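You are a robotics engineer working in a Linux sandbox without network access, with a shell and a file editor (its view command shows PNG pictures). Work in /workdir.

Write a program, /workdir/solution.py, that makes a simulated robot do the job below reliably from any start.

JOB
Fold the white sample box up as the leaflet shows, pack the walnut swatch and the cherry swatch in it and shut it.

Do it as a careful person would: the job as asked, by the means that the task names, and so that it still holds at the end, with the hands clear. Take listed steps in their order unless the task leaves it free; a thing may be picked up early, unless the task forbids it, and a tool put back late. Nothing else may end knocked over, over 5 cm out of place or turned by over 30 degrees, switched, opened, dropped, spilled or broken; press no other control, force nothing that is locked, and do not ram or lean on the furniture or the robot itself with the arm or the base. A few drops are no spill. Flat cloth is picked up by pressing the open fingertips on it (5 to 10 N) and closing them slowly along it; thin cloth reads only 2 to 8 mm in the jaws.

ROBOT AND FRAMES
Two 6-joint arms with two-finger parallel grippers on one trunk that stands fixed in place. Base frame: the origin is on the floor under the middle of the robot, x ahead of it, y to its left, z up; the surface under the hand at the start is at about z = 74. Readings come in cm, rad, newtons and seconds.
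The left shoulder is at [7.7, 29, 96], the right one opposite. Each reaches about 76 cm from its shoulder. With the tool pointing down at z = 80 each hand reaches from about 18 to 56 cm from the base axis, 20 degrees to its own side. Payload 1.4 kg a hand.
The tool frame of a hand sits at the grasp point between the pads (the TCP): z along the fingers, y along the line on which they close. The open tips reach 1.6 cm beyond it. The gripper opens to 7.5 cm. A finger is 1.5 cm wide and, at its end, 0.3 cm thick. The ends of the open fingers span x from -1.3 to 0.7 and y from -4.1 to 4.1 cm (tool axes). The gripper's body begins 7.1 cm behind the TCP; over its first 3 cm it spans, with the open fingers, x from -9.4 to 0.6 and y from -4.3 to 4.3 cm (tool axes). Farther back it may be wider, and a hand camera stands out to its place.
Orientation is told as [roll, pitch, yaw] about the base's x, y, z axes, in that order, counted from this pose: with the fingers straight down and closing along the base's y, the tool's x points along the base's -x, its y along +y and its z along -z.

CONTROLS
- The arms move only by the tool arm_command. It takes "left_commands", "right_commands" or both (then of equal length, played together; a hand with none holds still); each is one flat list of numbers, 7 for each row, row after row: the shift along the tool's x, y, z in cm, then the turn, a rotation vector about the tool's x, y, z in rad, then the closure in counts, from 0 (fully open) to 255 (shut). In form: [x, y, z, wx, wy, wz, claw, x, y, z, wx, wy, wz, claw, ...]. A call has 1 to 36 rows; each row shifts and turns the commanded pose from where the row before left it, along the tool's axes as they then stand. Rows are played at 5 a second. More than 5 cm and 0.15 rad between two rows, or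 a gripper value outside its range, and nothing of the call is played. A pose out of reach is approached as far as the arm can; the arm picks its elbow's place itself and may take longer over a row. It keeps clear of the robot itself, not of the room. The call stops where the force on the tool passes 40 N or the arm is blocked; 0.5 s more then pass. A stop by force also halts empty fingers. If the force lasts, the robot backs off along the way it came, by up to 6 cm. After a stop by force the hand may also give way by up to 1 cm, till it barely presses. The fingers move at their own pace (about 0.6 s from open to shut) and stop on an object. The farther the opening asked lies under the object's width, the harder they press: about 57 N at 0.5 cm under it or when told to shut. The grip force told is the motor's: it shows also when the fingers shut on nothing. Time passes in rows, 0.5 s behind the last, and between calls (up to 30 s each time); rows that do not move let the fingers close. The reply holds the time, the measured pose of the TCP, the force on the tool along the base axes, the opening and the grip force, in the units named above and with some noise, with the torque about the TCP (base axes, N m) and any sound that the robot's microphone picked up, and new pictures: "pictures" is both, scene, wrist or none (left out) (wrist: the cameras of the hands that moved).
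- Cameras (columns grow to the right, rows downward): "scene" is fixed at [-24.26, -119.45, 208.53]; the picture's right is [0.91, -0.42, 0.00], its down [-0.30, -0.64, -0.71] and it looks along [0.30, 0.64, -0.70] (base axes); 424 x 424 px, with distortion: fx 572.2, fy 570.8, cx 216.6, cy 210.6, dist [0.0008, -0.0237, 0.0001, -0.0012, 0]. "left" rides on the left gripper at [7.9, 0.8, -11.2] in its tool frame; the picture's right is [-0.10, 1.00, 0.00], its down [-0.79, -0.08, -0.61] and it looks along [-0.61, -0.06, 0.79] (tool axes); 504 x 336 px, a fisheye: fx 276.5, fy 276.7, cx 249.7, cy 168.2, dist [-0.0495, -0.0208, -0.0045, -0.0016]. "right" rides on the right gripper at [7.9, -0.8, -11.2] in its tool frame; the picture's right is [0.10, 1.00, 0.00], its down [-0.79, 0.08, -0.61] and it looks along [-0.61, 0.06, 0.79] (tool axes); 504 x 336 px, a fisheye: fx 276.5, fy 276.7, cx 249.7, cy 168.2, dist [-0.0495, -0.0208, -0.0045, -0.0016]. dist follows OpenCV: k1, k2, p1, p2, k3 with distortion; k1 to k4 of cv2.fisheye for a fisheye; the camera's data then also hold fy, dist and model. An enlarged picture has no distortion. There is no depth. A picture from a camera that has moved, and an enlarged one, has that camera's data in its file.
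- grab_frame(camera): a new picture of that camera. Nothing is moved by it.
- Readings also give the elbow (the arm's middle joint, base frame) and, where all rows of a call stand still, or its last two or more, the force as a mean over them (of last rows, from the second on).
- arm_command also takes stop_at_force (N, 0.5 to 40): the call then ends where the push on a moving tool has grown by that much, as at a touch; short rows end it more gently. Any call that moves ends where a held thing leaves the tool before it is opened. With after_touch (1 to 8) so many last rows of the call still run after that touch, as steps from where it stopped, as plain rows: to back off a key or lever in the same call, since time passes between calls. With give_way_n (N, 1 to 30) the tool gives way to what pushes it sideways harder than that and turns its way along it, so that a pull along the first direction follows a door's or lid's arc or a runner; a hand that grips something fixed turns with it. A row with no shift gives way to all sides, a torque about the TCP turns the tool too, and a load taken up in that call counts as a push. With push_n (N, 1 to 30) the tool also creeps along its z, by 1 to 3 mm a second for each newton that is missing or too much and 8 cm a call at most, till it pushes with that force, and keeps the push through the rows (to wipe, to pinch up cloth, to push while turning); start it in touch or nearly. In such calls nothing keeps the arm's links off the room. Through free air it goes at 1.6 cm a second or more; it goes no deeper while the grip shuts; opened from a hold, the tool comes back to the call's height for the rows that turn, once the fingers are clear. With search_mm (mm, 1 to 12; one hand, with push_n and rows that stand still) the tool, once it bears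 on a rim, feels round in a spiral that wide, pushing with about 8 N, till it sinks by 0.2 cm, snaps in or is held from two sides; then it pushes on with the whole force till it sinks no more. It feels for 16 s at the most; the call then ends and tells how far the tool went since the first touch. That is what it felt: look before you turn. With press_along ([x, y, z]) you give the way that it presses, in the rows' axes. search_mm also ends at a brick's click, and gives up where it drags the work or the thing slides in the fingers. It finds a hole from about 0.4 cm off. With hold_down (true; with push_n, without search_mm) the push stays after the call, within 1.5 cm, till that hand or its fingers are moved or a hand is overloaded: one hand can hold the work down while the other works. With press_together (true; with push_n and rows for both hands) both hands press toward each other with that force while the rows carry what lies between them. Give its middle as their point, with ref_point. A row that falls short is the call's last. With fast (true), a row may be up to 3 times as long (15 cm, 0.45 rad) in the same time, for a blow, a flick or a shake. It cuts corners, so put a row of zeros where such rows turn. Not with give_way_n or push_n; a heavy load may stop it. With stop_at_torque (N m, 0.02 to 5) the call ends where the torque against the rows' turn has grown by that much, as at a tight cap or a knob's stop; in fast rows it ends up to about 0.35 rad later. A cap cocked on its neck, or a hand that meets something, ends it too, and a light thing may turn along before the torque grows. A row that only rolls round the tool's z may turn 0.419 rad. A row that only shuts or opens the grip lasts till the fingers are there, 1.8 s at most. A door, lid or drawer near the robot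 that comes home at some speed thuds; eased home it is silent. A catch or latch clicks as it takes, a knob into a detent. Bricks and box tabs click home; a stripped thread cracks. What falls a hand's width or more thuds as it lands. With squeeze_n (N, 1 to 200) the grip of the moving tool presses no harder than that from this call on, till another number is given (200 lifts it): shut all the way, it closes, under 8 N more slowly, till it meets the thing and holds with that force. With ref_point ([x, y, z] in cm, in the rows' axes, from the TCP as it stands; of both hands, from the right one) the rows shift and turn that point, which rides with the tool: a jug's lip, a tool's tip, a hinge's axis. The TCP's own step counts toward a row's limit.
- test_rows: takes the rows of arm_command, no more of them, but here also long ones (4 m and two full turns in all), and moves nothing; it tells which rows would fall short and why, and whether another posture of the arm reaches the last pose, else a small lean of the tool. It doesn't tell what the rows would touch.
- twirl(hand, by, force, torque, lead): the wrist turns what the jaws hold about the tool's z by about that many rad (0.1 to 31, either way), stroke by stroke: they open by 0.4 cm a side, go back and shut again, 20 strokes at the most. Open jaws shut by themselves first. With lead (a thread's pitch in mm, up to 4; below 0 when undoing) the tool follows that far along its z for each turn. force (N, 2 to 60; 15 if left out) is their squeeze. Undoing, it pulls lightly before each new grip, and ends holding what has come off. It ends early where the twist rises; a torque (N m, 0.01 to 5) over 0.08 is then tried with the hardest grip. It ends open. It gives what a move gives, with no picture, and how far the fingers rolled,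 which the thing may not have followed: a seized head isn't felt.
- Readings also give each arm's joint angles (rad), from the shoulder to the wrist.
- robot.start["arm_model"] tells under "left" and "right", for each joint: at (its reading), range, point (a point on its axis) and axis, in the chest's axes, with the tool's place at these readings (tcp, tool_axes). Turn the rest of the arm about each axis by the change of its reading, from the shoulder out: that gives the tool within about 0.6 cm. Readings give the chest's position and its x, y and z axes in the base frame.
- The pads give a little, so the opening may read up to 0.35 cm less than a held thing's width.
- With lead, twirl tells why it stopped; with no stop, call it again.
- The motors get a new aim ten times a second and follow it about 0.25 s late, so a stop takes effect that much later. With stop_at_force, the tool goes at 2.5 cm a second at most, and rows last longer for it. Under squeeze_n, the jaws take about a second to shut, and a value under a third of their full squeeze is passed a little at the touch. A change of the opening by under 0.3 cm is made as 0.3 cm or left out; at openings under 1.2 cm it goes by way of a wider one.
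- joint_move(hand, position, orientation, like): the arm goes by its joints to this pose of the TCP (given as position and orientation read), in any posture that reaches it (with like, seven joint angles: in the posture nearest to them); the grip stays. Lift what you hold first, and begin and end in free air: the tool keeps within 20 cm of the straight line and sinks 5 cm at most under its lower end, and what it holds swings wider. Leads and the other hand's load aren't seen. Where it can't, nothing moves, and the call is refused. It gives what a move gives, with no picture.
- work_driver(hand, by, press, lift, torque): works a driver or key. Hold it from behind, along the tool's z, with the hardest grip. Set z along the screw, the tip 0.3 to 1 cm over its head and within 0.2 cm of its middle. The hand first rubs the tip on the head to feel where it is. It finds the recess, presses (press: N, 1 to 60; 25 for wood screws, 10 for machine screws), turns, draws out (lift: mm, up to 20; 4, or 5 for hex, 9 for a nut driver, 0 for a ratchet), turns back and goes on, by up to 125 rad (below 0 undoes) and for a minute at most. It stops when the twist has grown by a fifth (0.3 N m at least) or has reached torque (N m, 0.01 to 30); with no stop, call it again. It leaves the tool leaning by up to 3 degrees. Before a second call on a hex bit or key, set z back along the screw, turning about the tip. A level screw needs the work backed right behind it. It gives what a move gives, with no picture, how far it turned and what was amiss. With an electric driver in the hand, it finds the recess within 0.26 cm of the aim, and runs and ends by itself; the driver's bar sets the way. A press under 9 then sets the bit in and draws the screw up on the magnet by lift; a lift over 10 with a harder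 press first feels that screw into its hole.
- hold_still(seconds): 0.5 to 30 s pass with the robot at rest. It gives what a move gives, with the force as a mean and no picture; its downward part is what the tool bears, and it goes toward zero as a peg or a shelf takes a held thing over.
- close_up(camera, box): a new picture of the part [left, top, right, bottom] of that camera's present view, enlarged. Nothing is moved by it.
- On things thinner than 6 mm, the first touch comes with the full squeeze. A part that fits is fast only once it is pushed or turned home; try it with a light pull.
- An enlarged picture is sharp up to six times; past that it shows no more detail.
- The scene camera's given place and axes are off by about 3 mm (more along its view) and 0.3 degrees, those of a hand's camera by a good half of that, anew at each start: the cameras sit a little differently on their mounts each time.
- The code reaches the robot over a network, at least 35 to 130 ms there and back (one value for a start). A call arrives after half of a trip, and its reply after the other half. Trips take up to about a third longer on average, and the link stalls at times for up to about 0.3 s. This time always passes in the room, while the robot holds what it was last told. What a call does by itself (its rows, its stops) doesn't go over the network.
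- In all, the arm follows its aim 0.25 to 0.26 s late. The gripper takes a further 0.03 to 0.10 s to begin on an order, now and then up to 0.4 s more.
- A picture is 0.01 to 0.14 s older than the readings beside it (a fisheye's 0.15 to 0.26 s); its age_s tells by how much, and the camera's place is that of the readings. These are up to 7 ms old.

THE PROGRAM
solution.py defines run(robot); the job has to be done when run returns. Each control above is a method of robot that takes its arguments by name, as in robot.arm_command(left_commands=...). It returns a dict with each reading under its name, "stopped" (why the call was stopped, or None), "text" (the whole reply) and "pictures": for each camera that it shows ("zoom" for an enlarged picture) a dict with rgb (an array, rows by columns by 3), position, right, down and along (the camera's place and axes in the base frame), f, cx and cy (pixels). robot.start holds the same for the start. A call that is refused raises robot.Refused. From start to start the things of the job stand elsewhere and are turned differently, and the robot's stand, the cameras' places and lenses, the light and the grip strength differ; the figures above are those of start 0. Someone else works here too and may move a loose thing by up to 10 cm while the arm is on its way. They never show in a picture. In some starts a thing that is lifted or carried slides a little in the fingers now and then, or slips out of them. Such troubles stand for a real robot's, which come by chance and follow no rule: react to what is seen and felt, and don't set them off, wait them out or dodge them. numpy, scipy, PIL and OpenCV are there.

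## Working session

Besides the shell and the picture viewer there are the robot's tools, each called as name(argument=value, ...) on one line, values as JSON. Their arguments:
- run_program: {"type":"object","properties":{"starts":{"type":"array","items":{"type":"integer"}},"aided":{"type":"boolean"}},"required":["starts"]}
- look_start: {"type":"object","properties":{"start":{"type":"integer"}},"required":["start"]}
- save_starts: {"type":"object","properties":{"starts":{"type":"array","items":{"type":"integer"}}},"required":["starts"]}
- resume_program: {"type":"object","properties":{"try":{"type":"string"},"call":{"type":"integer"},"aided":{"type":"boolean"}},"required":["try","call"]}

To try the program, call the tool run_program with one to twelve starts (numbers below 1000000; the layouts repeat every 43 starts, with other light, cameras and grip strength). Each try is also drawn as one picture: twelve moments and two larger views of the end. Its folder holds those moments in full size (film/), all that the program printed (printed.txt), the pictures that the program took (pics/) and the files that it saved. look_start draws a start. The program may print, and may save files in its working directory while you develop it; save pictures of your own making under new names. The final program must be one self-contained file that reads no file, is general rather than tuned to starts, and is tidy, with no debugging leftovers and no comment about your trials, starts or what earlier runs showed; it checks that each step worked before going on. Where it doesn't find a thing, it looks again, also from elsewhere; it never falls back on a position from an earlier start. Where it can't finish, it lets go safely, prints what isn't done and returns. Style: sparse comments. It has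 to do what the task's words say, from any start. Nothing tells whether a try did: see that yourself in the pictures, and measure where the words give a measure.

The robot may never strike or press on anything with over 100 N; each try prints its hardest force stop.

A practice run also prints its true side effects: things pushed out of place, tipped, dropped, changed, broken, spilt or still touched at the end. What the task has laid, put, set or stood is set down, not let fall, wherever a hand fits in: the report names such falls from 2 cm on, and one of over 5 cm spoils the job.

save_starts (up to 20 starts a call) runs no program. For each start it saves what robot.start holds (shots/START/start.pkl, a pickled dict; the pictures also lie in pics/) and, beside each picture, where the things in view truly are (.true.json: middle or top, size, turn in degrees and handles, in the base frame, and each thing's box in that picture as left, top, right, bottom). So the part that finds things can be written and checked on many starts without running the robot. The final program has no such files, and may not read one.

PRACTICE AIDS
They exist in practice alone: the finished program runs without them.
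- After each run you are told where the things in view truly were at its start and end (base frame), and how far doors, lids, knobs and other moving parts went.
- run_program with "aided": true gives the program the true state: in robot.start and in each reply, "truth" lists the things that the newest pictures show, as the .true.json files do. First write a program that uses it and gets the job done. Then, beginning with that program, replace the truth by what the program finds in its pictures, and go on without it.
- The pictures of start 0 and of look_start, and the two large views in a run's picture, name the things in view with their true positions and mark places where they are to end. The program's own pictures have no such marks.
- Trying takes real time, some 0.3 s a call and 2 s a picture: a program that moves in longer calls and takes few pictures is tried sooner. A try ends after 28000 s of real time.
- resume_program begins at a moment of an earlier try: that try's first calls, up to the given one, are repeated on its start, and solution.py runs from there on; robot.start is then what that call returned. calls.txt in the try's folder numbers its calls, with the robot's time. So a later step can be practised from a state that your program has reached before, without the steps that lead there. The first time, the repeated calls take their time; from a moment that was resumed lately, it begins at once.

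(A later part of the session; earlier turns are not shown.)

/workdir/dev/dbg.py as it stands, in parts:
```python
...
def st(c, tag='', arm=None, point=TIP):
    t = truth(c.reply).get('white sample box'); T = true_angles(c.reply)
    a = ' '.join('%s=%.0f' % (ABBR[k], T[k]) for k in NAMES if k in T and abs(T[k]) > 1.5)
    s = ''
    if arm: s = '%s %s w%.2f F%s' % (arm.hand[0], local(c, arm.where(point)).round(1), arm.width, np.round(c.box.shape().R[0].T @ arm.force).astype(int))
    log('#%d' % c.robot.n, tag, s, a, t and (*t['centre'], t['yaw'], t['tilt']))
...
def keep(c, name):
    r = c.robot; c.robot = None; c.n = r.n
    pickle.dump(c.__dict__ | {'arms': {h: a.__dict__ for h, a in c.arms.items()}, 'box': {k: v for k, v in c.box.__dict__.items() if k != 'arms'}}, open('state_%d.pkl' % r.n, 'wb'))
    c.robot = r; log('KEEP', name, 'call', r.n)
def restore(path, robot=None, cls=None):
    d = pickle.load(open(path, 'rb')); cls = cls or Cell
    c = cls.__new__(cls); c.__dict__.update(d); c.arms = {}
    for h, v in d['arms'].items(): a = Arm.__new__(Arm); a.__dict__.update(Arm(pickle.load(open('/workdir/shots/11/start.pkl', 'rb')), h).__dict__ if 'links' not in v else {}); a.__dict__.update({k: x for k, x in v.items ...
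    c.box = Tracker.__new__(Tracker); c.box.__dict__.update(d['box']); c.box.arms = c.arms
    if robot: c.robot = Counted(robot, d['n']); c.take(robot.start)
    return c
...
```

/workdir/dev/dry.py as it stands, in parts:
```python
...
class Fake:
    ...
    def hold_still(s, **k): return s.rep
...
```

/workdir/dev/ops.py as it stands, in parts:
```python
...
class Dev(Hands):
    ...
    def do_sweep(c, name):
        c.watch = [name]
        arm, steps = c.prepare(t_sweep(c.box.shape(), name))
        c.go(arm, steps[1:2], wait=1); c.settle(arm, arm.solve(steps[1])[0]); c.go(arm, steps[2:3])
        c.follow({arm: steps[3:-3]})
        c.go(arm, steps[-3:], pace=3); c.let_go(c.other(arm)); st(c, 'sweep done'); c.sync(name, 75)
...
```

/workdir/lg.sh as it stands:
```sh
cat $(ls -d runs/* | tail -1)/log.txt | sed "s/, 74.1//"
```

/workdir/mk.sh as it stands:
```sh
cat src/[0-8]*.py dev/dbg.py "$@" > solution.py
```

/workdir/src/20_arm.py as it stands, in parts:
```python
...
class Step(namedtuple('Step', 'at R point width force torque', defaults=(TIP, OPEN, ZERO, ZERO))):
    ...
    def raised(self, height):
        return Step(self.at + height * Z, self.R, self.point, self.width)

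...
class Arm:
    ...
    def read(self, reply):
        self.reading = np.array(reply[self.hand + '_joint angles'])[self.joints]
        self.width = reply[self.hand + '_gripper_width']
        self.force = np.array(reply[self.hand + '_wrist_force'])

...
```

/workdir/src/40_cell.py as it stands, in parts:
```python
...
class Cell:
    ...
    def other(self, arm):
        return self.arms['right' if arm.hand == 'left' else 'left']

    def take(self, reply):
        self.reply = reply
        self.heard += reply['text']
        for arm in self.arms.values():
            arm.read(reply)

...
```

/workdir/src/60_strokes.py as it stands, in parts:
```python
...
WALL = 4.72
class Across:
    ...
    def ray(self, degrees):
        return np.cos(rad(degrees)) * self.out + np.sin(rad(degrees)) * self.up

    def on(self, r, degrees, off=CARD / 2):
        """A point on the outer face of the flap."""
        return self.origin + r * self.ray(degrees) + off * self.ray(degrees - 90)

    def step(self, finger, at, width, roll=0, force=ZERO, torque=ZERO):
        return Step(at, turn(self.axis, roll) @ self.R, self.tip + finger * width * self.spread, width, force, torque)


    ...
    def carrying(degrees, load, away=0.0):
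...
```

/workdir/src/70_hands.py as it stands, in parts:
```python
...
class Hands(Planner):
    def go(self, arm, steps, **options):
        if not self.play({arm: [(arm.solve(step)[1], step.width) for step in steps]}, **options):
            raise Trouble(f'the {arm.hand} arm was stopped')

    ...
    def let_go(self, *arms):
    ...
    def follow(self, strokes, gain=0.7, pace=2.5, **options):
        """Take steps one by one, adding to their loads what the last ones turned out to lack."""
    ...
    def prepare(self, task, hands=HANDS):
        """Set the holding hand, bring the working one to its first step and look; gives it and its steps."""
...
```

```bash
cd /workdir && cat src/50_plan.py src/60_strokes.py src/70_hands.py
```

```text
# Planning

AMPLE = 1.5
OUTLINE = [0, 12, 24, 27, 32, 35, 36, 38, 41, 42, 44, 49]


def stacked(strokes):
    return Step(*(np.array([[step[i] for step in stroke] for stroke in strokes], float) for i in range(6)))


def card_room(steps, shapes, touched):
    """Clearance of the hand from the table and from the raised panels; its fingers may meet the touched ones."""
    balls = hand_at(steps.tcp, steps.R, steps.width)
    table = shapes[0].t[0, 2]
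    room = (balls[..., 2] - balls[..., 3] - table)[..., HAND[:, 2] < -2].min((1, 2)) * 2
    for k, shape in enumerate(shapes):
        flat = [name for i, name in enumerate(NAMES) if shape.R[i, 2, 2] > 0.99 and abs(shape.t[i, 2] - table) < 2]
        here = balls[:, k % balls.shape[1]]
        room = np.minimum(room, np.minimum(shape.gap(here[:, ~FINGERS], flat),
                                           shape.gap(here[:, FINGERS], flat + list(touched)) + 0.5))
    return room


def apart(worker, holders, firm):
    """Gap between a working arm and each holding one; a rough pass leaves the likeliest for a fine one."""
    rough = ball_gap(holders[0][:, OUTLINE], worker[0, 1::3][:, OUTLINE].reshape(-1, 4))
    near, gaps = np.argsort(-np.minimum(rough - 1.5, firm) - 0.01 * rough)[:20], np.full(len(rough), -1.0)
    gaps[near] = np.min([ball_gap(b[near], a[1::2].reshape(-1, 4)) for a, b in zip(worker, holders)], 0) - 0.8
    return gaps


class Task:
    """The ways of doing one stroke. stroke(shape, *option) gives its steps and the creases' angles at each."""

    def __init__(self, shape, stroke, options, touched=(), holds=(), held=(), liking=lambda *option: 0):
        self.stroke, self.options = stroke, list(options)
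        strokes = [stroke(shape, *option) for option in self.options]
        shapes = [shape.folded(folds) for _, folds in strokes[0]]
        self.steps = stacked([[step for step, _ in s] for s in strokes])
        self.room = card_room(self.steps, shapes, touched)
        self.liking = np.array([liking(*option) for option in self.options])
        self.holds = None
        if holds:
            steps = stacked([[hold] for hold in holds])
            room = card_room(steps, shapes, held)
            self.holds, self.hold_room = Step(*(a[room > 0.3] for a in steps)), room[room > 0.3]


Plan = namedtuple('Plan', 'merit arm option hold')


class Planner(Cell):

    def rate(self, arm, steps, room):
        """Merit of each stroke for this arm, and its balls as they stand and as they are commanded."""
        q, aim = arm.solve(steps)
        merit = np.minimum(room, 10 * np.minimum(arm.margin(q), arm.margin(aim)).min(1) - 0.3)
        good = np.flatnonzero(merit > 0)
        q, aim, width = q[good], aim[good], steps.width[good]
        (p, R), (to, To) = arm.fk(q)[:2], arm.fk(aim)[:2]
        twist = np.arccos(np.minimum((np.sum(R * To, (2, 3)) - 1) / 2, 1))
        strain = np.maximum(norm(to - p, axis=2) / 11.5, twist / 0.35)
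        balls = np.stack([arm.balls(q, width), arm.balls(aim, width)])
        room = [8 * (1 - strain), block_gap(balls, *PLATFORM).min(0) - 0.5]
        room += [block_gap(balls[0], *block) - 0.5 for block in self.things.values()]
        return good, np.minimum(np.min(room, (0, 2), initial=AMPLE), merit[good]), balls

    def plan(self, task, R=np.eye(3), t=ZERO, hands=HANDS):
        """The best way to do a task, were the box first moved by (R, t)."""
        best, score = Plan(-1, None, None, None), -np.inf
        for arm in (self.arms[hand] for hand in hands):
            good, merit, balls = self.rate(arm, task.steps.moved(R, t), task.room)
            if task.holds and merit.max(initial=0) > 0:
                ways, firm, bodies = self.rate(self.other(arm), task.holds.moved(R, t), task.hold_room)
            for i in np.argsort(-merit - task.liking[good])[:16]:
                value, hold = merit[i], None
                if value <= 0 or value + task.liking[good[i]] <= score:
                    continue
                if task.holds:
                    if not len(ways):
                        break
                    both = np.minimum(firm, apart(balls[:, i], bodies[:, :, 0], firm))
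                    j = np.argmax(both - 0.5 * task.holds.R[ways, 0, 2, 2])
                    value, hold = min(value, both[j]), Step(*(a[ways[j], 0] for a in task.holds))
                if value > 0 and value + task.liking[good[i]] > score:
                    best, score = Plan(value, arm, task.options[good[i]], hold), value + task.liking[good[i]]
        return best


# Strokes: each gives a list of (step, creases' angles there)

MOMENT = 17.0  # N cm that it takes to bend a long crease
WALL = 4.72


class Across:
    """A hand set across a crease of the base, its inner finger towards the base."""
    INNER, OUTER = -1, 1

    def __init__(self, shape, name, along, body, pitch):
        i = NAMES.index(name)
        R, t = shape.R[PARENT[i]], shape.t[PARENT[i]]
        self.origin = R @ (CREASE[i] + along * np.abs(HINGE[i])) + t
        self.out, self.axis, self.up = R @ WAY[i], R @ HINGE[i], R[:, 2]
        yaw = bearing(self.axis * body)
        self.R = down(yaw, pitch, yaw)
        self.spread = np.sign(self.out @ self.R[:, 1]) * V / 2
        self.tip = TIP - 0.55 * np.sign(pitch) * U

    def ray(self, degrees):
        return np.cos(rad(degrees)) * self.out + np.sin(rad(degrees)) * self.up

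    def on(self, r, degrees, off=CARD / 2):
        """A point on the outer face of the flap."""
        return self.origin + r * self.ray(degrees) + off * self.ray(degrees - 90)

    def step(self, finger, at, width, roll=0, force=ZERO, torque=ZERO):
        return Step(at, turn(self.axis, roll) @ self.R, self.tip + finger * width * self.spread, width, force, torque)


def nip(shape, name, along, body, pitch):
    """One finger pins the crease while the other grips the flat flap's edge, and the hand rolls."""
    hand = Across(shape, name, along, body, pitch)
    at, width = hand.on(-0.6, 0, -CARD), WALL + 1.5
    steps = [hand.step(hand.INNER, at + height * Z, width, -2.5) for height in (2.5, 0.7, 0)]
    steps.append(hand.step(hand.INNER, at, width, -2.5, -26 * Z, -4 * width * hand.axis))
    for roll in (6, 14, 22, 30, 37):
        steps.append(hand.step(hand.INNER, at, WALL + 0.4, roll, -22 * Z, MOMENT * hand.axis))
    steps += [hand.step(hand.INNER, at, 6.5, 30, -8 * Z), hand.step(hand.INNER, at + 0.5 * Z, OPEN, 15),
              hand.step(hand.INNER, at + 4 * Z, OPEN, 0)]
    return [(step, {}) for step in steps]


def sweep(shape, name, along, body, pitch, lean):
    """The outer finger's pad carries a slightly raised flap up and over."""
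    hand, first, width = Across(shape, name, along, body, pitch), shape.angle(name), 5.0
    depth = np.clip(WALL * np.sin(rad(first)) - 0.2, 0.6, 1.4)

    def carrying(degrees, load, away=0.0):
        if degrees < 90 - lean:
            at, r = hand.on(WALL, degrees) - depth * hand.ray(90 - lean), WALL
        else:
            at, r = hand.on(WALL - 1.3, degrees), WALL - 1.3
        grip = np.interp(degrees, [25, 65], [4, 0]) * (load > 0)
        force = load * MOMENT / r * hand.ray(degrees + 90) - grip * hand.ray(degrees)
        return hand.step(hand.OUTER, at + away * hand.out, width, -lean, force), {name: degrees}

    before, after = carrying(first, 0, 1.2), carrying(65, 0, 0.6)
    steps = [(before[0].raised(2.5), before[1]), before, carrying(first, 0, -0.2), carrying(first, 0.2)]
    steps += [carrying(first + f * (141 - first), min(1, 0.4 + 3 * f)) for f in np.linspace(0, 1, 10)[1:]]
    return steps + [carrying(105, 0.3), after, (after[0].raised(4), after[1])]


def pressing(shape, spots, press):
    """Ways for a hand to press on the card with both fingertips."""
    for (name, u, v), yaw, pitch in product(spots, range(0, 360, 30), (-40, -28, -14, 0, 14, 28)):
        yaw = yaw + bearing(shape.R[0, :, 0])
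        yield Step(shape.at(name, u, v, CARD), down(yaw, pitch, yaw), TIP - 0.55 * np.sign(pitch) * U, OPEN, -press * Z)


def pinching(shape, name, places, press):
    """Ways for a hand to hold a wall upright by its faces."""
    for along, body, pitch in product(places, (1, -1), (-40, -30, -20, -10, 0, 12, 24)):
        hand = Across(shape, name, along, body, pitch)
        yield hand.step(0, hand.on(1.7, 86, 0), 4.5, -4, -press * Z)


def fold_ear(shape, name, body, lean):
    """One fingertip sweeps an ear round to its side wall. The hand turns so that no slanted flank of the finger
    meets the ear's top edge, which would push the wall over instead."""
    i = NAMES.index(name)
    side = NAMES[PARENT[i]]
    way, inwards = shape.R[0] @ WAY[i], -shape.R[0] @ WAY[PARENT[i]]
    origin, sense = shape.at('base', CREASE[PARENT[i], 0], CREASE[i, 1], 1.4), cross(way, inwards)[2]
    slant = WALL * np.cos(rad(min(shape.angle(side), 88)))

    def finger(degrees, off, push=0.0, r=4.3):
        ray, ahead = (np.cos(a) * way + np.sin(a) * inwards for a in rad([degrees, degrees + 90]))
        turned = np.interp(degrees, [0, 90, 165], [25, 55, 90] if body > 0 else [40, 45, 0])
        width = np.interp(degrees, [0, 90], [6.5, 3.5])
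        R = down(bearing(body * way) + sense * turned, lean, bearing(-way))
        step = Step(origin + r * ray - off * ahead, R, TIP - sense * body * width / 2 * V, width, push * ahead)
        return step, {name: degrees, side: 80}

    before, after = finger(0, slant + 1.6), finger(125, 1.2)
    steps = [finger(degrees, 0.5, 1.7) for degrees in (12, 38, 65, 95, 125, 152)] + [finger(177, 0.5, 2.5, 3.9)]
    return [(before[0].raised(5), before[1]), before, *steps, finger(150, 0.8), after, (after[0].raised(5), after[1])]


# Carrying strokes out

class Hands(Planner):

    def go(self, arm, steps, **options):
        if not self.play({arm: [(arm.solve(step)[1], step.width) for step in steps]}, **options):
            raise Trouble(f'the {arm.hand} arm was stopped')

    def reach(self, arm, step, wait=1):
        """Bring a hand to a step through free air; the other hand makes way if it has to."""
        q, other = arm.solve(step)[0], self.other(arm)
        if not other.holding and self.room(arm, q, step.width, self.other_balls(arm)) < 2:
            self.park(other)
        self.travel(arm, q, step.width, wait)

    def park(self, arm):
        self.travel(arm, arm.ik(np.array([29, 42 * arm.side, 91.0]), down(0)), wait=0)

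    def hold(self, arm, step):
        """Press on the card; a step above the table pinches a wall first."""
        pinch = step.at[2] > self.table + 1
        near = step.raised(0 if pinch else 0.7)
        self.reach(arm, step.raised(4.5 if pinch else 2), wait=0)
        self.go(arm, [near], wait=1)
        self.settle(arm, arm.solve(near)[0], 0.4)
        arm.holding = step
        if pinch:
            self.grip(arm, 0, wait=0, squeeze_n=30)
            step = step._replace(at=arm.where(step.point), width=np.float64(0))
        self.go(arm, [step.raised(0), step], pace=2)

    def let_go(self, *arms):
        paths = {}
        for arm in arms:
            if arm.holding:
                step, arm.holding = arm.holding, None
                step = step._replace(at=arm.where(step.point))
                rest, clear = (arm.solve(step.raised(h))[0] for h in (0, 4.5 if step.at[2] > self.table + 1 else 2.5))
                paths[arm] = [(rest, None), (rest, step.width), (rest, None), (clear, None)]
        if paths:
            self.play(paths, pace=3, squeeze_n=200)

    def follow(self, strokes, gain=0.7, pace=2.5, **options):
        """Take steps one by one, adding to their loads what the last ones turned out to lack."""
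        extra = {arm: 0 for arm in strokes}
        for steps in zip(*strokes.values()):
            paths = {arm: [(arm.solve(step)[1] + extra[arm], step.width)] for arm, step in zip(strokes, steps)}
            if not self.play(paths, pace=pace, **options):
                raise Trouble('an arm was stopped')
            for arm, step in zip(strokes, steps):
                lag = step.at - arm.where(step.point)
                self.trace(arm, step, lag, extra[arm])
                if step.force[2] < -6 and lag[2] < 0.5:
                    step = step._replace(at=step.at - lag[2] * Z)
                extra[arm] = extra[arm] + gain * (arm.solve(step)[0] - arm.q)
                strain = norm(arm.fk(arm.q + extra[arm])[0] - arm.fk(arm.q)[0])
                extra[arm] *= min(1, 4 / strain)

    def prepare(self, task, hands=HANDS):
        """Set the holding hand, bring the working one to its first step and look; gives it and its steps."""
        plan = self.plan(task, hands=hands)
        if plan.merit <= 0:
            raise Trouble('out of reach')
        arm, other = plan.arm, self.other(plan.arm)
        first = task.stroke(self.box.shape(), *plan.option)[0][0]
        if plan.hold:
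            self.hold(other, plan.hold)
        else:
            q = arm.solve(task.steps._make(a[task.options.index(plan.option)] for a in task.steps))[1]
            if self.room(arm, q, OPEN, self.other_balls(arm)).min() < 2:
                self.park(other)
        self.reach(arm, first, wait=2)
        self.box.may_have_moved(0.3, 1)
        self.trace_plan(plan, self.look(arm))
        return arm, [step for step, _ in task.stroke(self.box.shape(), *plan.option)]

    def slide(self, goal, angle):
        """Drag the blank towards a place, with both hands if it is to be turned by an angle as well."""
        shape = self.box.shape()
        centre, flat = shape.t[0], [name for i, name in enumerate(NAMES) if shape.R[i, 2, 2] > 0.998]
        spots = [(name, u, v) for name, v in (('base', -4), ('base', 0), ('base', 4), ('front', -10.5), ('inner', -15.5),
                                              ('lid', 16), ('lid', 23)) for u in (-5, 0, 5) if name in flat]

        def rated(arm, way, angle, width, press):
            shares = np.linspace(0, 1, 2 + int(max(norm(way) / 4, abs(angle) / 10)))
            strokes = []
            for (name, u, v), yaw, pitch in product(spots, range(-90, 91, 30), (0, 14, 28, 40)):
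                arm_of = shape.at(name, u, v, CARD) - centre
                path = np.array([centre + f * way + turn(Z, f * angle) @ arm_of for f in shares])
                pull = unit(np.gradient(path, axis=0))
                R, point = down(yaw, pitch, yaw), TIP - 0.55 * np.sign(pitch) * U
                strokes.append([Step(at, R, point, width, press * (0.4 * d * (f > 0) - Z))
                                for at, d, f in zip(path, pull, shares)])
            steps = stacked(strokes)
            good, merit, balls = self.rate(arm, steps, card_room(Step(*(a[:, :1] for a in steps)), [shape], ()))
            merit = merit - 0.3 * (1 + steps.R[good, 0, 2, 2])
            order = [i for i in np.argsort(-merit) if merit[i] > 0.2]
            return [(merit[i], strokes[good[i]], balls[1, i]) for i in order]

        way, strokes = (goal - centre) * [1, 1, 0], None
        if abs(angle) > 4:
            left, right = ({tuple(c[1][0].at): c for c in rated(arm, way, angle, 0, 8)[::-1]}.values()
                           for arm in self.arms.values())
            pairs = [(min(a[0], b[0], 1) + min(span, 30) / 20, a, b) for a, b in product(left, right)
                     if (span := norm(a[1][0].at - b[1][0].at)) > 16]
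            for _, a, b in sorted(pairs, key=lambda pair: -pair[0]):
                if min(map(ball_gap, a[2], b[2])) > 1.5:
                    strokes = dict(zip(self.arms.values(), (a[1], b[1])))
                    break
        for share in (1, 0.6, 0.3):
            if strokes is None:
                angle = 0
                ways = [(c[0] - 0.02 * norm(c[1][0].at - centre), arm, c[1])
                        for arm in self.arms.values() for c in rated(arm, share * way, 0, 5, 9)]
                if ways:
                    strokes, way = dict([max(ways, key=lambda w: w[0])[1:]]), share * way
        if strokes is None:
            raise Trouble('the blank is out of reach')
        for arm, steps in strokes.items():
            other, q = self.other(arm), arm.solve(stacked([steps]))[1][0]
            if other not in strokes and self.room(arm, q, 5, self.other_balls(arm)).min() < 2:
                self.park(other)
            self.hold(arm, steps[0])
        self.follow({arm: steps[1:] for arm, steps in strokes.items()}, pace=1)
        before = np.array([steps[0].at for steps in strokes.values()])
        after = np.array([arm.where(steps[0].point) for arm, steps in strokes.items()])
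        self.let_go(*strokes)
        angle = (bearing(after[-1] - after[0]) - bearing(before[-1] - before[0]) + 180) % 360 - 180
        self.box.x[:2] = (after.mean(0) + turn(Z, angle) @ (centre - before.mean(0)))[:2]
        self.box.x[5] += rad(angle)
        self.box.may_have_moved(1.0, 4)
```

```bash
cd /workdir && cat dev/dbg.py dev/tasks.py dev/ops.py dev/e16.py dev/e17.py dev/dry.py dev/maps.py dev/env.py
```

```text
import pickle, os, sys, time
np.set_printoptions(precision=2, suppress=True, linewidth=170)
SHORT = {'left side': 'near side', 'right side': 'far side', 'left front ear': 'near front ear', 'right front ear': 'far front ear',
         'left back ear': 'near back ear', 'right back ear': 'far back ear', 'front wall': 'front', 'wall top': 'top', 'inner wall': 'inner',
         'back wall': 'back', 'lid': 'lid', 'lid flap': 'tuck', 'left lid wing': 'near wing', 'right lid wing': 'far wing'}
ABBR = {n: ''.join(w[0] for w in n.split()).upper() if ' ' in n else n for n in NAMES}
def truth(rep): return {t['name'].replace('white sample box ', ''): t for t in rep.get('truth', [])}
def true_angles(rep): return {SHORT[n]: t['now'] for n, t in truth(rep).items() if n in SHORT}
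class Counted:
    def __init__(s, robot, n=0): s.r = robot; s.n = n; s.start = robot.start; s.Refused = robot.Refused
    def __getattr__(s, k):
        f = getattr(s.r, k)
        def g(*a, **kw):
            s.n += 1; rep = f(*a, **kw)
            if k == 'arm_command':
                odd = [l for l in rep['text'].split('\n') if not l.startswith(('time_s', 'left_', 'right_', 'chest', 'left joints', 'right joints', 'stops so far'))]
                if odd: log('   !!', ' | '.join(odd)[:300])
            return rep
        return g
def log(*a):
    with open('log.txt', 'a') as f: print(*a, file=f)
def local(c, p): s = c.box.shape(); return s.R[0].T @ (p - s.t[0])
def st(c, tag='', arm=None, point=TIP):
    t = truth(c.reply).get('white sample box'); T = true_angles(c.reply)
    a = ' '.join('%s=%.0f' % (ABBR[k], T[k]) for k in NAMES if k in T and abs(T[k]) > 1.5)
    s = ''
    if arm: s = '%s %s w%.2f F%s' % (arm.hand[0], local(c, arm.where(point)).round(1), arm.width, np.round(c.box.shape().R[0].T @ arm.force).astype(int))
    log('#%d' % c.robot.n, tag, s, a, t and (*t['centre'], t['yaw'], t['tilt']))
def cheat(c, angles=True):
    """Take the box state from the truth."""
    T = truth(c.reply); t = T['white sample box']
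    c.box.x[:2] = t['centre'][:2]
    if abs(deg(c.box.x[5]) - t['yaw']) > 0.6: c.box.x[5] = rad(t['yaw'])
    if angles:
        for k, v in true_angles(c.reply).items(): c.box.x[6 + NAMES.index(k)] = rad(v)
def draw(c, view, name=None):
    im = view.rgb[..., ::-1].copy(); shape = c.box.shape()
    idx, face, P, uv, n = view.across(shape, *shape.seen(view.eye))
    good = dict(zip(*view.matched)) if hasattr(view, 'matched') else {}
    for i, p in zip(idx, uv): cv2.circle(im, tuple(int(v * 16) for v in p), 14, (0, 200, 0) if good.get(i) else (0, 0, 255), -1, cv2.LINE_AA, 4)
    if name: cv2.imwrite(name, im)
    return im
def keep(c, name):
    r = c.robot; c.robot = None; c.n = r.n
    pickle.dump(c.__dict__ | {'arms': {h: a.__dict__ for h, a in c.arms.items()}, 'box': {k: v for k, v in c.box.__dict__.items() if k != 'arms'}}, open('state_%d.pkl' % r.n, 'wb'))
    c.robot = r; log('KEEP', name, 'call', r.n)
def restore(path, robot=None, cls=None):
    d = pickle.load(open(path, 'rb')); cls = cls or Cell
    c = cls.__new__(cls); c.__dict__.update(d); c.arms = {}
    for h, v in d['arms'].items(): a = Arm.__new__(Arm); a.__dict__.update(Arm(pickle.load(open('/workdir/shots/11/start.pkl', 'rb')), h).__dict__ if 'links' not in v else {}); a.__dict__.update({k: x for k, x in v.items() if k != 'range' or 'links' in v}); c.arms[h] = a
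    c.box = Tracker.__new__(Tracker); c.box.__dict__.update(d['box']); c.box.arms = c.arms
    if robot: c.robot = Counted(robot, d['n']); c.take(robot.start)
    return c
def side_shot(c, P, r=8):
    pic = c.scene; M = np.array([pic['right'], pic['down'], pic['along']]); q = M @ (P - pic['position'])
    u, v, w = pic['f'] * q[0] / q[2] + pic['cx'], pic['f'] * q[1] / q[2] + pic['cy'], r * pic['f'] / q[2]
    c.robot.close_up(camera='scene', box=[int(max(0, u - w)), int(max(0, v - w)), int(min(424, u + w)), int(min(424, v + w))])
def begin(robot, cls=None):
    c = (cls or Cell)(Counted(robot)); c.scene = {k: v for k, v in robot.start['pictures']['scene'].items() if k != 'rgb'}
    cheat(c); return c
def park(c, arm):
    c.travel(arm, arm.ik(np.array([28, 46 * arm.side, 92.]), down(0)))
def calibrate(c):
    S = c.box.shape()
    for h in HANDS:
        arm = c.arms[h]; park(c, c.other(arm))
        for u, v, z, yaw, lean, to in ((2, 4, 16, 0, 15, 0), (-2, -4, 10, -90, 20, -90), (-6, 6, 8, 50, 25, 0), (0, 2, 12, -45, 0, 0)):
            s = arm.side
            q = arm.ik(S.at('base', u, v * s, z), down(yaw * s, lean, to * s))
            if arm.margin(q) < 0.05 or c.room(arm, q, None, c.other_balls(arm)) < 1: log('skip'); continue
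            c.travel(arm, q, wait=2); t = time.time(); sh = c.look(arm)
            log(h, '%.2f' % sh, c.box.x[:3], deg(c.box.x[5]).round(2), deg(arm.offset), '%.1fs' % (time.time() - t))
def t_nip(S, name):
    return Task(S, lambda s, *o: nip(s, name, *o), product((-5.5, -3, 0, 3, 5.5), (1, -1), (-28, -14, 0, 14, 28)), [name], liking=lambda a, b, p: -abs(p) / 40 - abs(a) / 50)
def t_sweep(S, name):
    s = 1 if 'far' in name else -1
    return Task(S, lambda sh, *o: sweep(sh, name, *o), product((-6, -3, 0, 3, 6), (1, -1), (-28, -14, 0, 14, 28), (0, 12)), [name],
                pressing(S, [('base', s * u, v) for u in (-5, -1.5) for v in (-6, -3, 0, 3, 6)], 25), liking=lambda a, b, p, l: -abs(p) / 60 + l / 40)
def t_ear(S, name):
    e = 1 if 'back' in name else -1; side = name.split()[0] + ' side'
    opts = [(1, p) for p in (5, 15, 24)] + [(-1, p) for p in (18, 25, 32)]
    return Task(S, lambda sh, *o: fold_ear(sh, name, *o), opts, [name, side], pressing(S, [('base', u, -e * v) for u in (-4, 0, 4) for v in (2, 6, 10)], 16),
                liking=lambda b, p: 0.2 * b - abs(p - 20) / 100)
DRY = 'dry' in os.getcwd()
class Dev(Hands):
    def trace(c, arm, step, lag, extra):
        B = c.box.shape().R[0]; _, _, pts, ax = arm.fk(arm.q); at = arm.where(step.point)
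        F = np.linalg.lstsq(cross(ax, at - pts) / np.array([70, 130, 100, 10, 10, 10])[:, None], (arm.aim - arm.reading) * SERVO / [70, 130, 100, 10, 10, 10], rcond=None)[0]
        T = true_angles(c.reply); t = truth(c.reply).get('white sample box')
        log('    %s at %s lag %s F %s ff %s w%.1f' % (arm.hand[0], local(c, at).round(1), (lag @ B).round(1), (F @ B).round(0), (step.force @ B).round(0), arm.width), ' '.join('%s=%.0f' % (ABBR[k], T[k]) for k in getattr(c, 'watch', ()) if k in T), t and (*t['centre'][:2], t['yaw']))
    def trace_plan(c, plan, share):
        h = plan.hold
        log('  plan', plan.arm.hand, plan.option, 'merit %.2f' % plan.merit, h and (local(c, h.at).round(0), round(bearing(-h.R[:, 0])), round(deg(np.arcsin(h.R[2, 0])))), 'look %.2f' % share, c.box.x[:2], '%.1f' % deg(c.box.x[5]))
        assert DRY or share > 0.5
    def sync(c, name=None, guess=None):
        T = true_angles(c.reply)
        if DRY: T = {name: guess} if name else {}
        for k, v in T.items(): c.box.expect(k, v, 1.5 if abs(v) > 1 else 0)
    def view(c, arm=None):
        S = c.box.shape(); arm = arm or c.arms['left']
        for z, lean in ((13, 10), (11, 25), (9, 35)):
            step = Step(S.at('base', -1, 4 * arm.side, z), down(-30 * arm.side, lean, -30 * arm.side))
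            q = arm.solve(step)[0]
            if arm.margin(q) > 0.05 and c.room(arm, q) > 0.5: break
        c.reach(arm, step, wait=2); sh = c.look(arm); t = truth(c.reply)['white sample box']
        log('  view %.2f' % sh, c.box.x[:2], '%.1f' % deg(c.box.x[5]), t['centre'][:2], t['yaw']); assert DRY or sh > 0.6
    def place(c, x, y, yaw):
        c.watch = ()
        for _ in range(3):
            if norm(c.box.x[:2] - [x, y]) < 1.2 and abs(yaw - deg(c.box.x[5])) < 5: return
            c.slide(np.array([x, y, 0.]), yaw - deg(c.box.x[5])); log('  slid', c.box.x[:2], '%.1f' % deg(c.box.x[5])); c.view()
    def do_nip(c, name):
        arm, steps = c.prepare(t_nip(c.box.shape(), name))
        c.go(arm, steps[1:2], wait=1); c.settle(arm, arm.solve(steps[1])[0])
        c.go(arm, steps[2:4], pace=2); c.grip(arm, 0, wait=1, squeeze_n=18); st(c, 'shut', arm, steps[4].point)
        shift = (arm.where(steps[4].point) - steps[4].at) * [1, 1, 0]
        steps = [s._replace(at=s.at + shift) for s in steps]
        c.go(arm, [s._replace(width=s.width) for s in steps[4:9]], pace=3) if DRY else c.play({arm: [(arm.solve(s)[1], 0) for s in steps[4:9]]}, pace=3)
        st(c, 'up', arm, steps[4].point); assert not c.reply['stopped']
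        c.go(arm, steps[9:], pace=3, wait=1, squeeze_n=200); st(c, 'nip done'); c.sync(name, 15)
    def do_sweep(c, name):
        c.watch = [name]
        arm, steps = c.prepare(t_sweep(c.box.shape(), name))
        c.go(arm, steps[1:2], wait=1); c.settle(arm, arm.solve(steps[1])[0]); c.go(arm, steps[2:3])
        c.follow({arm: steps[3:-3]})
        c.go(arm, steps[-3:], pace=3); c.let_go(c.other(arm)); st(c, 'sweep done'); c.sync(name, 75)
    def do_ear(c, name):
        c.watch = [name, name.split()[0] + ' side']
        arm, steps = c.prepare(t_ear(c.box.shape(), name))
        c.go(arm, steps[1:2], wait=1); c.settle(arm, arm.solve(steps[1])[0])
        c.follow({arm: steps[2:-3]}, gain=0.5)
        c.go(arm, steps[-3:], pace=3); c.let_go(c.other(arm)); st(c, 'ear done'); c.sync(name, 90)
def run(robot):
    c = restore('/workdir/runs/016_start11/state_12.pkl', robot, Dev); st(c, 'start')
    c.view(c.arms['right'])
    c.place(34, 12, 0); keep(c, 'placed')
    for name, pose in (('far side', None), ('near side', (41, 10, 0))):
        if pose: c.place(*pose); keep(c, 'placed')
        c.do_nip(name); keep(c, 'nip'); assert c.box.angle(name) > 10
        c.do_sweep(name); keep(c, 'sweep'); assert c.box.angle(name) > 60
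    c.place(39.5, 4, 0)
    for name in ('near front ear', 'far front ear', 'near back ear', 'far back ear'):
        c.do_ear(name); keep(c, name); assert c.box.angle(name) > 60
def run(robot):
    c = restore('/workdir/runs/035_start11/state_135.pkl', robot, Dev); st(c, 'start')
    for name in ('near front ear', 'far front ear', 'near back ear', 'far back ear'):
        c.do_ear(name); keep(c, name); assert c.box.angle(name) > 60
# kinematic dry run of solution.py:  python3 - START|RUNDIR/state.pkl < dev/dry.py
import sys, os, runpy, pickle, json, glob, numpy as np
os.makedirs('/tmp/dry', exist_ok=True); os.chdir('/tmp/dry')
if os.path.exists('log.txt'): os.remove('log.txt')
G = runpy.run_path('/workdir/solution.py'); globals().update({k: G[k] for k in ('Arm', 'rv', 'down', 'Rotation', 'read_pose', 'restore')})
class Fake:
    class Refused(Exception): pass
    def __init__(s, arg):
        if arg.isdigit():
            s.start = pickle.load(open(f'/workdir/shots/{arg}/start.pkl', 'rb'))
            d = json.load(open(glob.glob(f'/workdir/shots/{arg}/pics/*scene.true.json')[0])); s.start['truth'] = d if isinstance(d, list) else d['things']
            s.arms = {h: Arm(s.start, h) for h in ('left', 'right')}
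        else:
            c = restore('/workdir/runs/' + arg); s.start = c.reply; s.arms = c.arms
        s.rep = dict(s.start); s.pose = {h: a.aim_pose for h, a in s.arms.items()}; s.q = {h: a.aim for h, a in s.arms.items()}
    def arm_command(s, **k):
        s.rep = dict(s.rep, stopped=None, text='')
        for h, a in s.arms.items():
            rows = np.reshape(k.get(h + '_commands', []), (-1, 7)); p, R = s.pose[h]
            assert len(rows) <= 36
            for r in rows:
                assert np.linalg.norm(r[:3]) <= 5 and np.linalg.norm(r[3:6]) <= 0.15 and 0 <= r[6] <= 255, r
                p, R = p + R @ r[:3], R @ rv(r[3:6]); s.q[h] = a.ik(p, R)
                if a.margin(s.q[h] + a.offset) < 0: s.rep['text'] = 'LIMIT %s %s' % (h, s.q[h].round(2))
                s.rep[h + '_gripper_width'] = 7.5 * (1 - r[6] / 255)
            s.pose[h] = p, R; j = np.zeros(7); j[a.joints] = s.q[h]
            s.rep[h + '_joint angles'] = j; s.rep[h + '_position'] = p; s.rep[h + '_orientation'] = Rotation.from_matrix(R @ down()).as_euler('xyz')
        s.rep['text'] = s.rep['text'] or 'time_s'
        return s.rep
    def joint_move(s, **k): return s.rep
    def hold_still(s, **k): return s.rep
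    def close_up(s, camera, box):
        p, R = s.pose.get(camera, s.pose['left'])
        return {'pictures': {'zoom': dict(rgb=np.full((504, 504, 3), 99, np.uint8), f=117., cx=252, cy=252, position=p + R @ [7.9, 0, -11.2], right=R @ [0, 1, 0], down=R @ [-.79, 0, -.613], along=R @ [-.613, 0, .79])}}
try: G['run'](Fake(sys.argv[1]))
finally:
    L = open('log.txt').read().split('\n') if os.path.exists('log.txt') else []
    print(len(L), 'lines;', *[l for l in L if 'LIMIT' in l or 'margin' in l][:8], sep='\n')
exec(open('dev/env.py').read()); exec(open('dev/tasks.py').read())
class R0: start=pickle.load(open('shots/11/start.pkl','rb'))
c=Planner(R0); S0=Shape(np.eye(3),74*Z,np.zeros(len(NAMES)))
def maps(tasks, yaws=(-30,0,30), xs=range(44,27,-2), ys=range(24,-21,-4)):
    print('y from',ys[0],'to',ys[-1],'step',ys[1]-ys[0],'| yaws',yaws)
    for nm,task in tasks.items():
        t=time.time(); print(nm)
        for x in xs:
            print(x,' | '.join(''.join((lambda p: '.' if p.merit<=0 else (p.arm.hand[0] if p.merit<0.8 else p.arm.hand[0].upper()))(c.plan(task,turn(Z,w),np.array([x,y,0.]))) for y in ys) for w in yaws))
        print('  %.0f ms a plan'%(1000*(time.time()-t)/len(xs)/len(ys)/len(yaws)))
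import glob, json
for f in sorted(glob.glob('/workdir/src/[0-8]*.py')) + ['/workdir/dev/dbg.py']: exec(compile(open(f).read(), f, 'exec'))
from mont import mont
def loadpic(png):
    d=json.load(open(png[:-4]+'.json')); d={k:(np.array(v) if isinstance(v,list) else v) for k,v in d.items()}
    d['rgb']=cv2.imread(png)[...,::-1].copy(); return d
```

resume_program(try="035_start11", call=135, aided=true)

```text
start 11: the program ran to its end; ended at 324 s after 74 calls; force stops 0; side effects: none; picture: runs/036_start11/film.png
truly, at the start (base frame, cm): white sample box middle [41.9, 12.7, 74.1], turned -3.0 degrees; walnut swatch middle [37.3, -25.7, 74.8], turned -38.0 degrees; white sample box inside top [41.9, 12.9, 74.3], turned -3.0 degrees; cherry swatch middle [58.8, -20.7, 74.8], turned 63.0 degrees; white sample box left side middle [29.9, 13.2, 74.1], turned to 0.0 degrees (shut 90.0, open 0.0); white sample box left front ear middle [29.5, 2.5, 74.1], turned to -0.0 degrees (shut 90.0, open 0.0); white sample box left back ear middle [30.4, 23.7, 74.1], turned to 0.0 degrees (shut 90.0, open 0.0); white sample box front wall middle [41.5, 2.2, 74.1], turned to -0.0 degrees (shut 90.0, open 0.0); white sample box back wall middle [42.4, 23.2, 74.1], turned to -0.0 degrees (shut 90.0, open 0.0); white sample box wall top middle [41.3, -0.5, 74.1], turned to -0.0 degrees (shut 90.0, open 0.0); white sample box inner wall middle [41.2, -3.2, 74.1], turned to 0.0 degrees (shut 90.0, open 0.0); white sample box left lid wing middle [31.9, 34.0, 74.1], turned to 0.0 degrees (shut 90.0, open 0.0); white sample box right side middle [53.9, 12.1, 74.1], turned to 0.0 degrees (shut 90.0, open 0.0); white sample box lid middle [42.8, 33.2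, 74.1], turned to 0.0 degrees (shut 90.0, open 0.0); white sample box right front ear middle [53.4, 1.4, 74.1], turned to -0.0 degrees (shut 90.0, open 0.0); white sample box right back ear middle [54.4, 22.6, 74.1], turned to 0.0 degrees (shut 90.0, open 0.0)
truly, at the end (base frame, cm): white sample box middle [39.4, 6.2, 74.2], turned -2.0 degrees; walnut swatch middle [37.3, -25.7, 74.8], turned -38.0 degrees; white sample box inside top [39.4, 6.4, 74.3], turned -2.0 degrees; cherry swatch middle [58.8, -20.7, 74.8], turned 63.0 degrees; white sample box left front ear middle [30.7, -1.4, 77.7], turned to 88.9 degrees (shut 90.0, open 0.0); white sample box front wall middle [39.1, -4.3, 74.2], turned to 0.0 degrees (shut 90.0, open 0.0); white sample box wall top middle [39.0, -7.0, 74.2], turned to -0.3 degrees (shut 90.0, open 0.0); white sample box right back ear middle [48.2, 13.8, 77.5], turned to 89.2 degrees (shut 90.0, open 0.0); white sample box inner wall middle [38.9, -9.6, 74.2], turned to 0.3 degrees (shut 90.0, open 0.0); white sample box back wall middle [39.8, 16.7, 74.2], turned to -0.0 degrees (shut 90.0, open 0.0); white sample box right side middle [50.3, 5.9, 76.2], turned to 59.4 degrees (shut 90.0, open 0.0); white sample box left side middle [28.5, 6.6, 76.1], turned to 56.9 degrees (shut 90.0, open 0.0); white sample box left back ear middle [31.0, 14.3, 77.6], turned to 89.5 degrees (shut 90.0, open 0.0); white sample box right front ear middle [47.5, -2.0, 77.7], turned to 87.8 degrees (shut 90.0, open 0.0); white sample box lid middle [40.1, 26.7, 74.1], turned to 0.0 degrees (shut 90.0, open 0.0); white sample box right lid wing middle [51.1, 26.7, 74.2], turned to 0.2 degrees (shut 90.0, open 0.0)
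truly, parts that move: white sample box left side turns from 90 (shut) to 0 (open) degrees: 0 at the start, 0 to 81.5 on the way, 56.9 at the end; white sample box left front ear turns from 90 (shut) to 0 (open) degrees: -0 at the start, -1.3 to 172 on the way, 88.9 at the end; white sample box left back ear turns from 90 (shut) to 0 (open) degrees: 0 at the start, -1.3 to 172 on the way, 89.5 at the end; white sample box front wall turns from 90 (shut) to 0 (open) degrees: -0 at the start, -0 to 0.6 on the way, 0 at the end; white sample box back wall turns from 90 (shut) to 0 (open) degrees: -0 at the start, -0.8 to 0.1 on the way, -0 at the end; white sample box wall top turns from 90 (shut) to 0 (open) degrees: -0 at the start, -0.3 to -0 on the way, -0.3 at the end; white sample box inner wall turns from 90 (shut) to 0 (open) degrees: 0 at the start, 0 to 0.3 on the way, 0.3 at the end; white sample box left lid wing turns from 90 (shut) to 0 (open) degrees: 0 at the start, 0 to 0.3 on the way, 0.3 at the end
```

```bash
cd /workdir && sh lg.sh
```

```text
#135 start  FS=72 NS=71 (39.4, 6.2, -2.0, 0)
  plan right (1, 5) merit 1.22 (array([ 4., 10.,  0.]), -92, -28) look 0.89 [39.02  5.86] -1.9
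    r at [ -8.8 -11.6   1.7] lag [-0.5 -0.6 -0.3] F [ 1. -1.  2.] ff [2. 0. 0.] w6.2 NFE=25 NS=75 (39.4, 6.2, -2.0)
    r at [ -7.3 -11.1   1.7] lag [-0.1 -0.4 -0.3] F [ 1. -0.  1.] ff [1. 1. 0.] w5.2 NFE=41 NS=81 (39.4, 6.2, -2.0)
    r at [-6.1 -9.9  1.5] lag [ 0.1 -0.2 -0.1] F [ 1.  0. -0.] ff [1. 2. 0.] w4.3 NFE=64 NS=82 (39.4, 6.2, -2.0)
    r at [-5.6 -7.6  1.6] lag [ 0.2 -0.4 -0.2] F [0. 0. 0.] ff [-0.  2.  0.] w3.5 NFE=98 NS=79 (39.4, 6.2, -2.0)
    r at [-6.3 -5.7  1.5] lag [ 0.4 -0.1 -0.1] F [-0.  0. -0.] ff [-1.  1.  0.] w3.5 NFE=126 NS=75 (39.4, 6.2, -2.0)
    r at [-7.8 -4.5  1.3] lag [0.6 0.2 0.1] F [-0. -0. -0.] ff [-2.  1.  0.] w3.5 NFE=154 NS=68 (39.4, 6.2, -2.0)
    r at [-8.9 -4.7  0.6] lag [-0.1  0.8  0.8] F [-1. -0.  1.] ff [-2.  0.  0.] w3.5 NFE=172 NS=61 (39.4, 6.2, -2.0)
#153 ear done  FS=72 NS=60 NFE=104 (39.4, 6.2, 74.2, -2.0, 0)
KEEP near front ear call 153
  plan right (-1, 18) merit 1.50 (array([-4., 10.,  0.]), 28, 0) look 0.88 [39.07  5.7 ] -2.4
    r at [  8.3 -12.3   0.8] lag [1.  0.2 0.6] F [-1.  0.  1.] ff [-2.  0.  0.] w6.3 FFE=21 FS=72 (39.4, 6.2, -2.0)
    r at [  6.9 -11.3   1. ] lag [ 0.5 -0.2  0.4] F [-0.  1.  1.] ff [-1.  1.  0.] w5.3 FFE=38 FS=72 (39.4, 6.2, -2.0)
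    r at [  6.  -10.    1.2] lag [-0.  -0.1  0.2] F [0. 1. 0.] ff [-1.  2.  0.] w4.4 FFE=67 FS=72 (39.4, 6.2, -2.0)
    r at [ 5.8 -7.4  2. ] lag [-0.5 -0.6 -0.6] F [1. 1. 0.] ff [0. 2. 0.] w3.5 FFE=113 FS=72 (39.4, 6.2, -2.0)
    r at [ 7.2 -5.3  2.6] lag [-1.3 -0.5 -1.2] F [ 0.  1. -1.] ff [1. 1. 0.] w3.5 FFE=142 FS=69 (39.4, 6.2, -2.0)
    r at [ 8.2 -4.2  2.1] lag [-1.  -0.1 -0.7] F [ 1.  0. -1.] ff [2. 1. 0.] w3.5 FFE=158 FS=69 (39.4, 6.2, -2.0)
    r at [ 9.6 -3.9  1.9] lag [-0.6 -0.1 -0.5] F [ 1.  1. -2.] ff [2. 0. 0.] w3.5 FFE=172 FS=62 (39.4, 6.2, -2.0)
#173 ear done  FS=62 FFE=89 NS=60 NFE=89 (39.4, 6.2, 74.2, -2.0, 0)
KEEP far front ear call 173
  plan left (1, 15) merit 1.42 (array([  4., -10.,   0.]), -2, 0) look 0.90 [39.1   5.76] -2.1
    l at [-8.9 11.8  1.6] lag [-0.4  0.3 -0.2] F [1. 0. 0.] ff [ 2. -0.  0.] w6.2 NBE=18 NS=79 (39.4, 6.2, -2.0)
    l at [-7.3 11.4  1.6] lag [-0.1  0.1 -0.2] F [ 1. -0. -0.] ff [ 1. -1.  0.] w5.2 NBE=36 NS=79 (39.4, 6.2, -2.0)
    l at [-6.1 10.   1.6] lag [ 0.2  0.  -0.2] F [ 0. -1. -1.] ff [ 1. -2.  0.] w4.3 NBE=61 NS=79 (39.4, 6.2, -2.0)
    l at [-5.6  7.8  1.5] lag [ 0.3  0.2 -0.1] F [-0. -1. -2.] ff [-0. -2.  0.] w3.5 NBE=94 NS=78 (39.4, 6.2, -2.0)
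    l at [-6.5  5.7  1.5] lag [ 0.7  0.  -0.1] F [-0. -1. -1.] ff [-1. -1.  0.] w3.5 NBE=126 NS=73 (39.4, 6.2, -2.0)
    l at [-7.9  4.4  0.9] lag [ 0.8 -0.1  0.5] F [-0.  0.  1.] ff [-2. -1.  0.] w3.5 NBE=159 NS=70 (39.4, 6.2, -2.0)
    l at [-9.1  4.3  1.3] lag [ 0.2 -0.3  0.1] F [-1. -0. -1.] ff [-2. -0.  0.] w3.5 NBE=172 NS=60 (39.4, 6.2, -2.0)
#192 ear done  FS=62 FFE=88 NS=57 NFE=89 NBE=90 (39.4, 6.2, 74.2, -2.0, 0)
KEEP near back ear call 192
  plan left (-1, 18) merit 1.50 (array([ -4., -10.,   0.]), -62, 0) look 0.83 [39.06  5.75] -2.2
    l at [ 7.9 12.3  0.8] lag [ 1.3 -0.2  0.6] F [-1. -0.  2.] ff [-2. -0.  0.] w6.3 FBE=23 FS=69 (39.4, 6.2, -2.0)
    l at [ 6.9 11.5  1.1] lag [0.5 0.  0.3] F [-0. -1.  2.] ff [-1. -1.  0.] w5.3 FBE=39 FS=69 (39.4, 6.2, -2.0)
    l at [ 5.9 10.   1.3] lag [0.1 0.1 0.1] F [-0. -1.  2.] ff [-1. -2.  0.] w4.4 FBE=72 FS=71 (39.4, 6.2, -2.0)
    l at [5.8 7.4 1.5] lag [-0.5  0.6 -0.1] F [ 0. -1.  2.] ff [ 0. -2.  0.] w3.5 FBE=121 FS=72 (39.4, 6.2, -2.0)
    l at [6.8 5.3 1.7] lag [-0.9  0.5 -0.3] F [ 0. -0.  2.] ff [ 1. -1.  0.] w3.5 FBE=146 FS=67 (39.4, 6.2, -2.0)
    l at [8.  4.4 2. ] lag [-0.8 -0.2 -0.6] F [ 0. -0.  1.] ff [ 2. -1.  0.] w3.5 FBE=157 FS=65 (39.4, 6.2, -2.0)
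    l at [10.1  4.1  2.6] lag [-1.1 -0.1 -1.2] F [ 1. -0. -1.] ff [ 2. -0.  0.] w3.5 FBE=172 FS=56 (39.4, 6.2, -2.0)
#209 ear done  FS=59 FFE=88 FBE=89 NS=57 NFE=89 NBE=90 (39.4, 6.2, 74.2, -2.0, 0)
KEEP far back ear call 209
```

View /workdir/runs/036_start11/film.png

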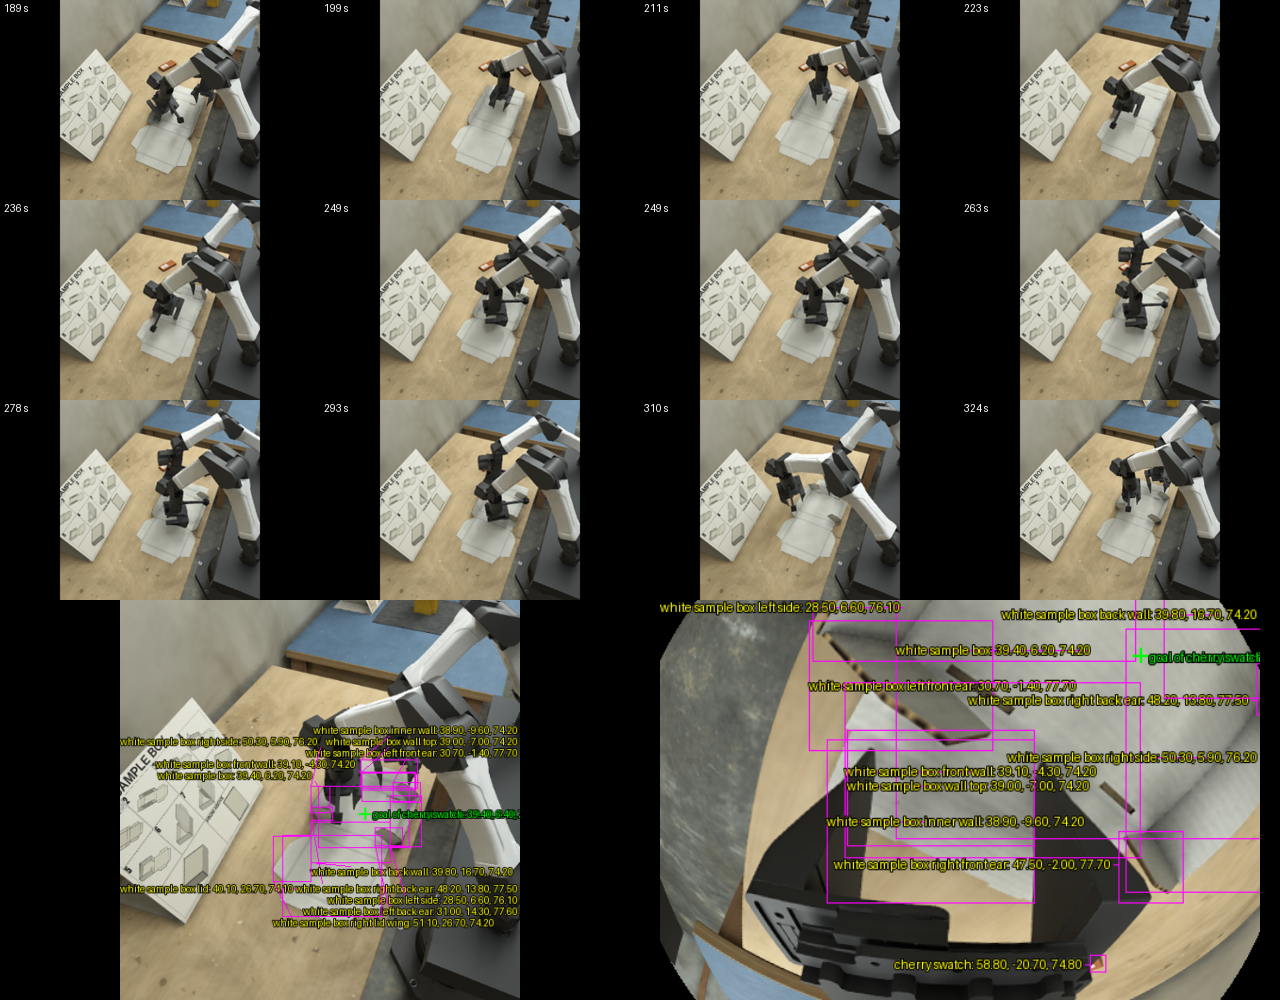

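```bash
cd /workdir
python3 - <<'E'
import re
s=open('src/60_strokes.py').read()
s=s.replace("""    return steps + [carrying(105, 0.3), after, (after[0].raised(4), after[1])]
""","""    for degrees, press in ((146, 9), (152, 13), (158, 17), (164, 21), (168, 25)):
        at, force = hand.on(WALL - 1.0, degrees), press * hand.ray(np.interp(degrees, [140, 165], [250, 268]))
        steps.append((hand.step(hand.OUTER, at, width, -lean, force), {name: degrees}))
    return steps + [carrying(140, 0.3), carrying(105, 0.3), after, (after[0].raised(4), after[1])]
""")
open('src/60_strokes.py','w').write(s)
s=open('dev/ops.py').read()
s=s.replace("""        c.watch = [name]
        arm, steps = c.prepare(t_sweep""","""        c.watch = [name] + [name.split()[0] + e for e in (' front ear', ' back ear')]
        arm, steps = c.prepare(t_sweep""").replace("""        c.follow({arm: steps[3:-3]})
        c.go(arm, steps[-3:], pace=3); c.let_go(c.other(arm)); st(c, 'sweep done')""","""        c.follow({arm: steps[3:-4]})
        c.go(arm, steps[-4:], pace=3); c.let_go(c.other(arm)); st(c, 'sweep done')""")
open('dev/ops.py','w').write(s)
E
cat > dev/e18.py <<'E'
def run(robot):
    c = restore('/workdir/runs/035_start11/state_135.pkl', robot, Dev); st(c, 'start')
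    for name in ('far side', 'near side'):
        c.do_sweep(name); keep(c, name); c.robot.hold_still(seconds=2); c.take(c.robot.hold_still(seconds=1)); st(c, 'later')
E
sh mk.sh dev/tasks.py dev/ops.py dev/e18.py; python3 - 035_start11/state_135.pkl < dev/dry.py; grep plan /tmp/dry/log.txt
```

```text
40
lines;
  plan left (6, -1, 0, 12) merit 0.30 (array([-5., -6.,  0.]), 58, -14) look 0.00 [39.03  5.56] -2.2
  plan right (-6, 1, 14, 12) merit 0.57 (array([5., 6., 0.]), -2, -14) look 0.00 [39.03  5.56] -2.2
```

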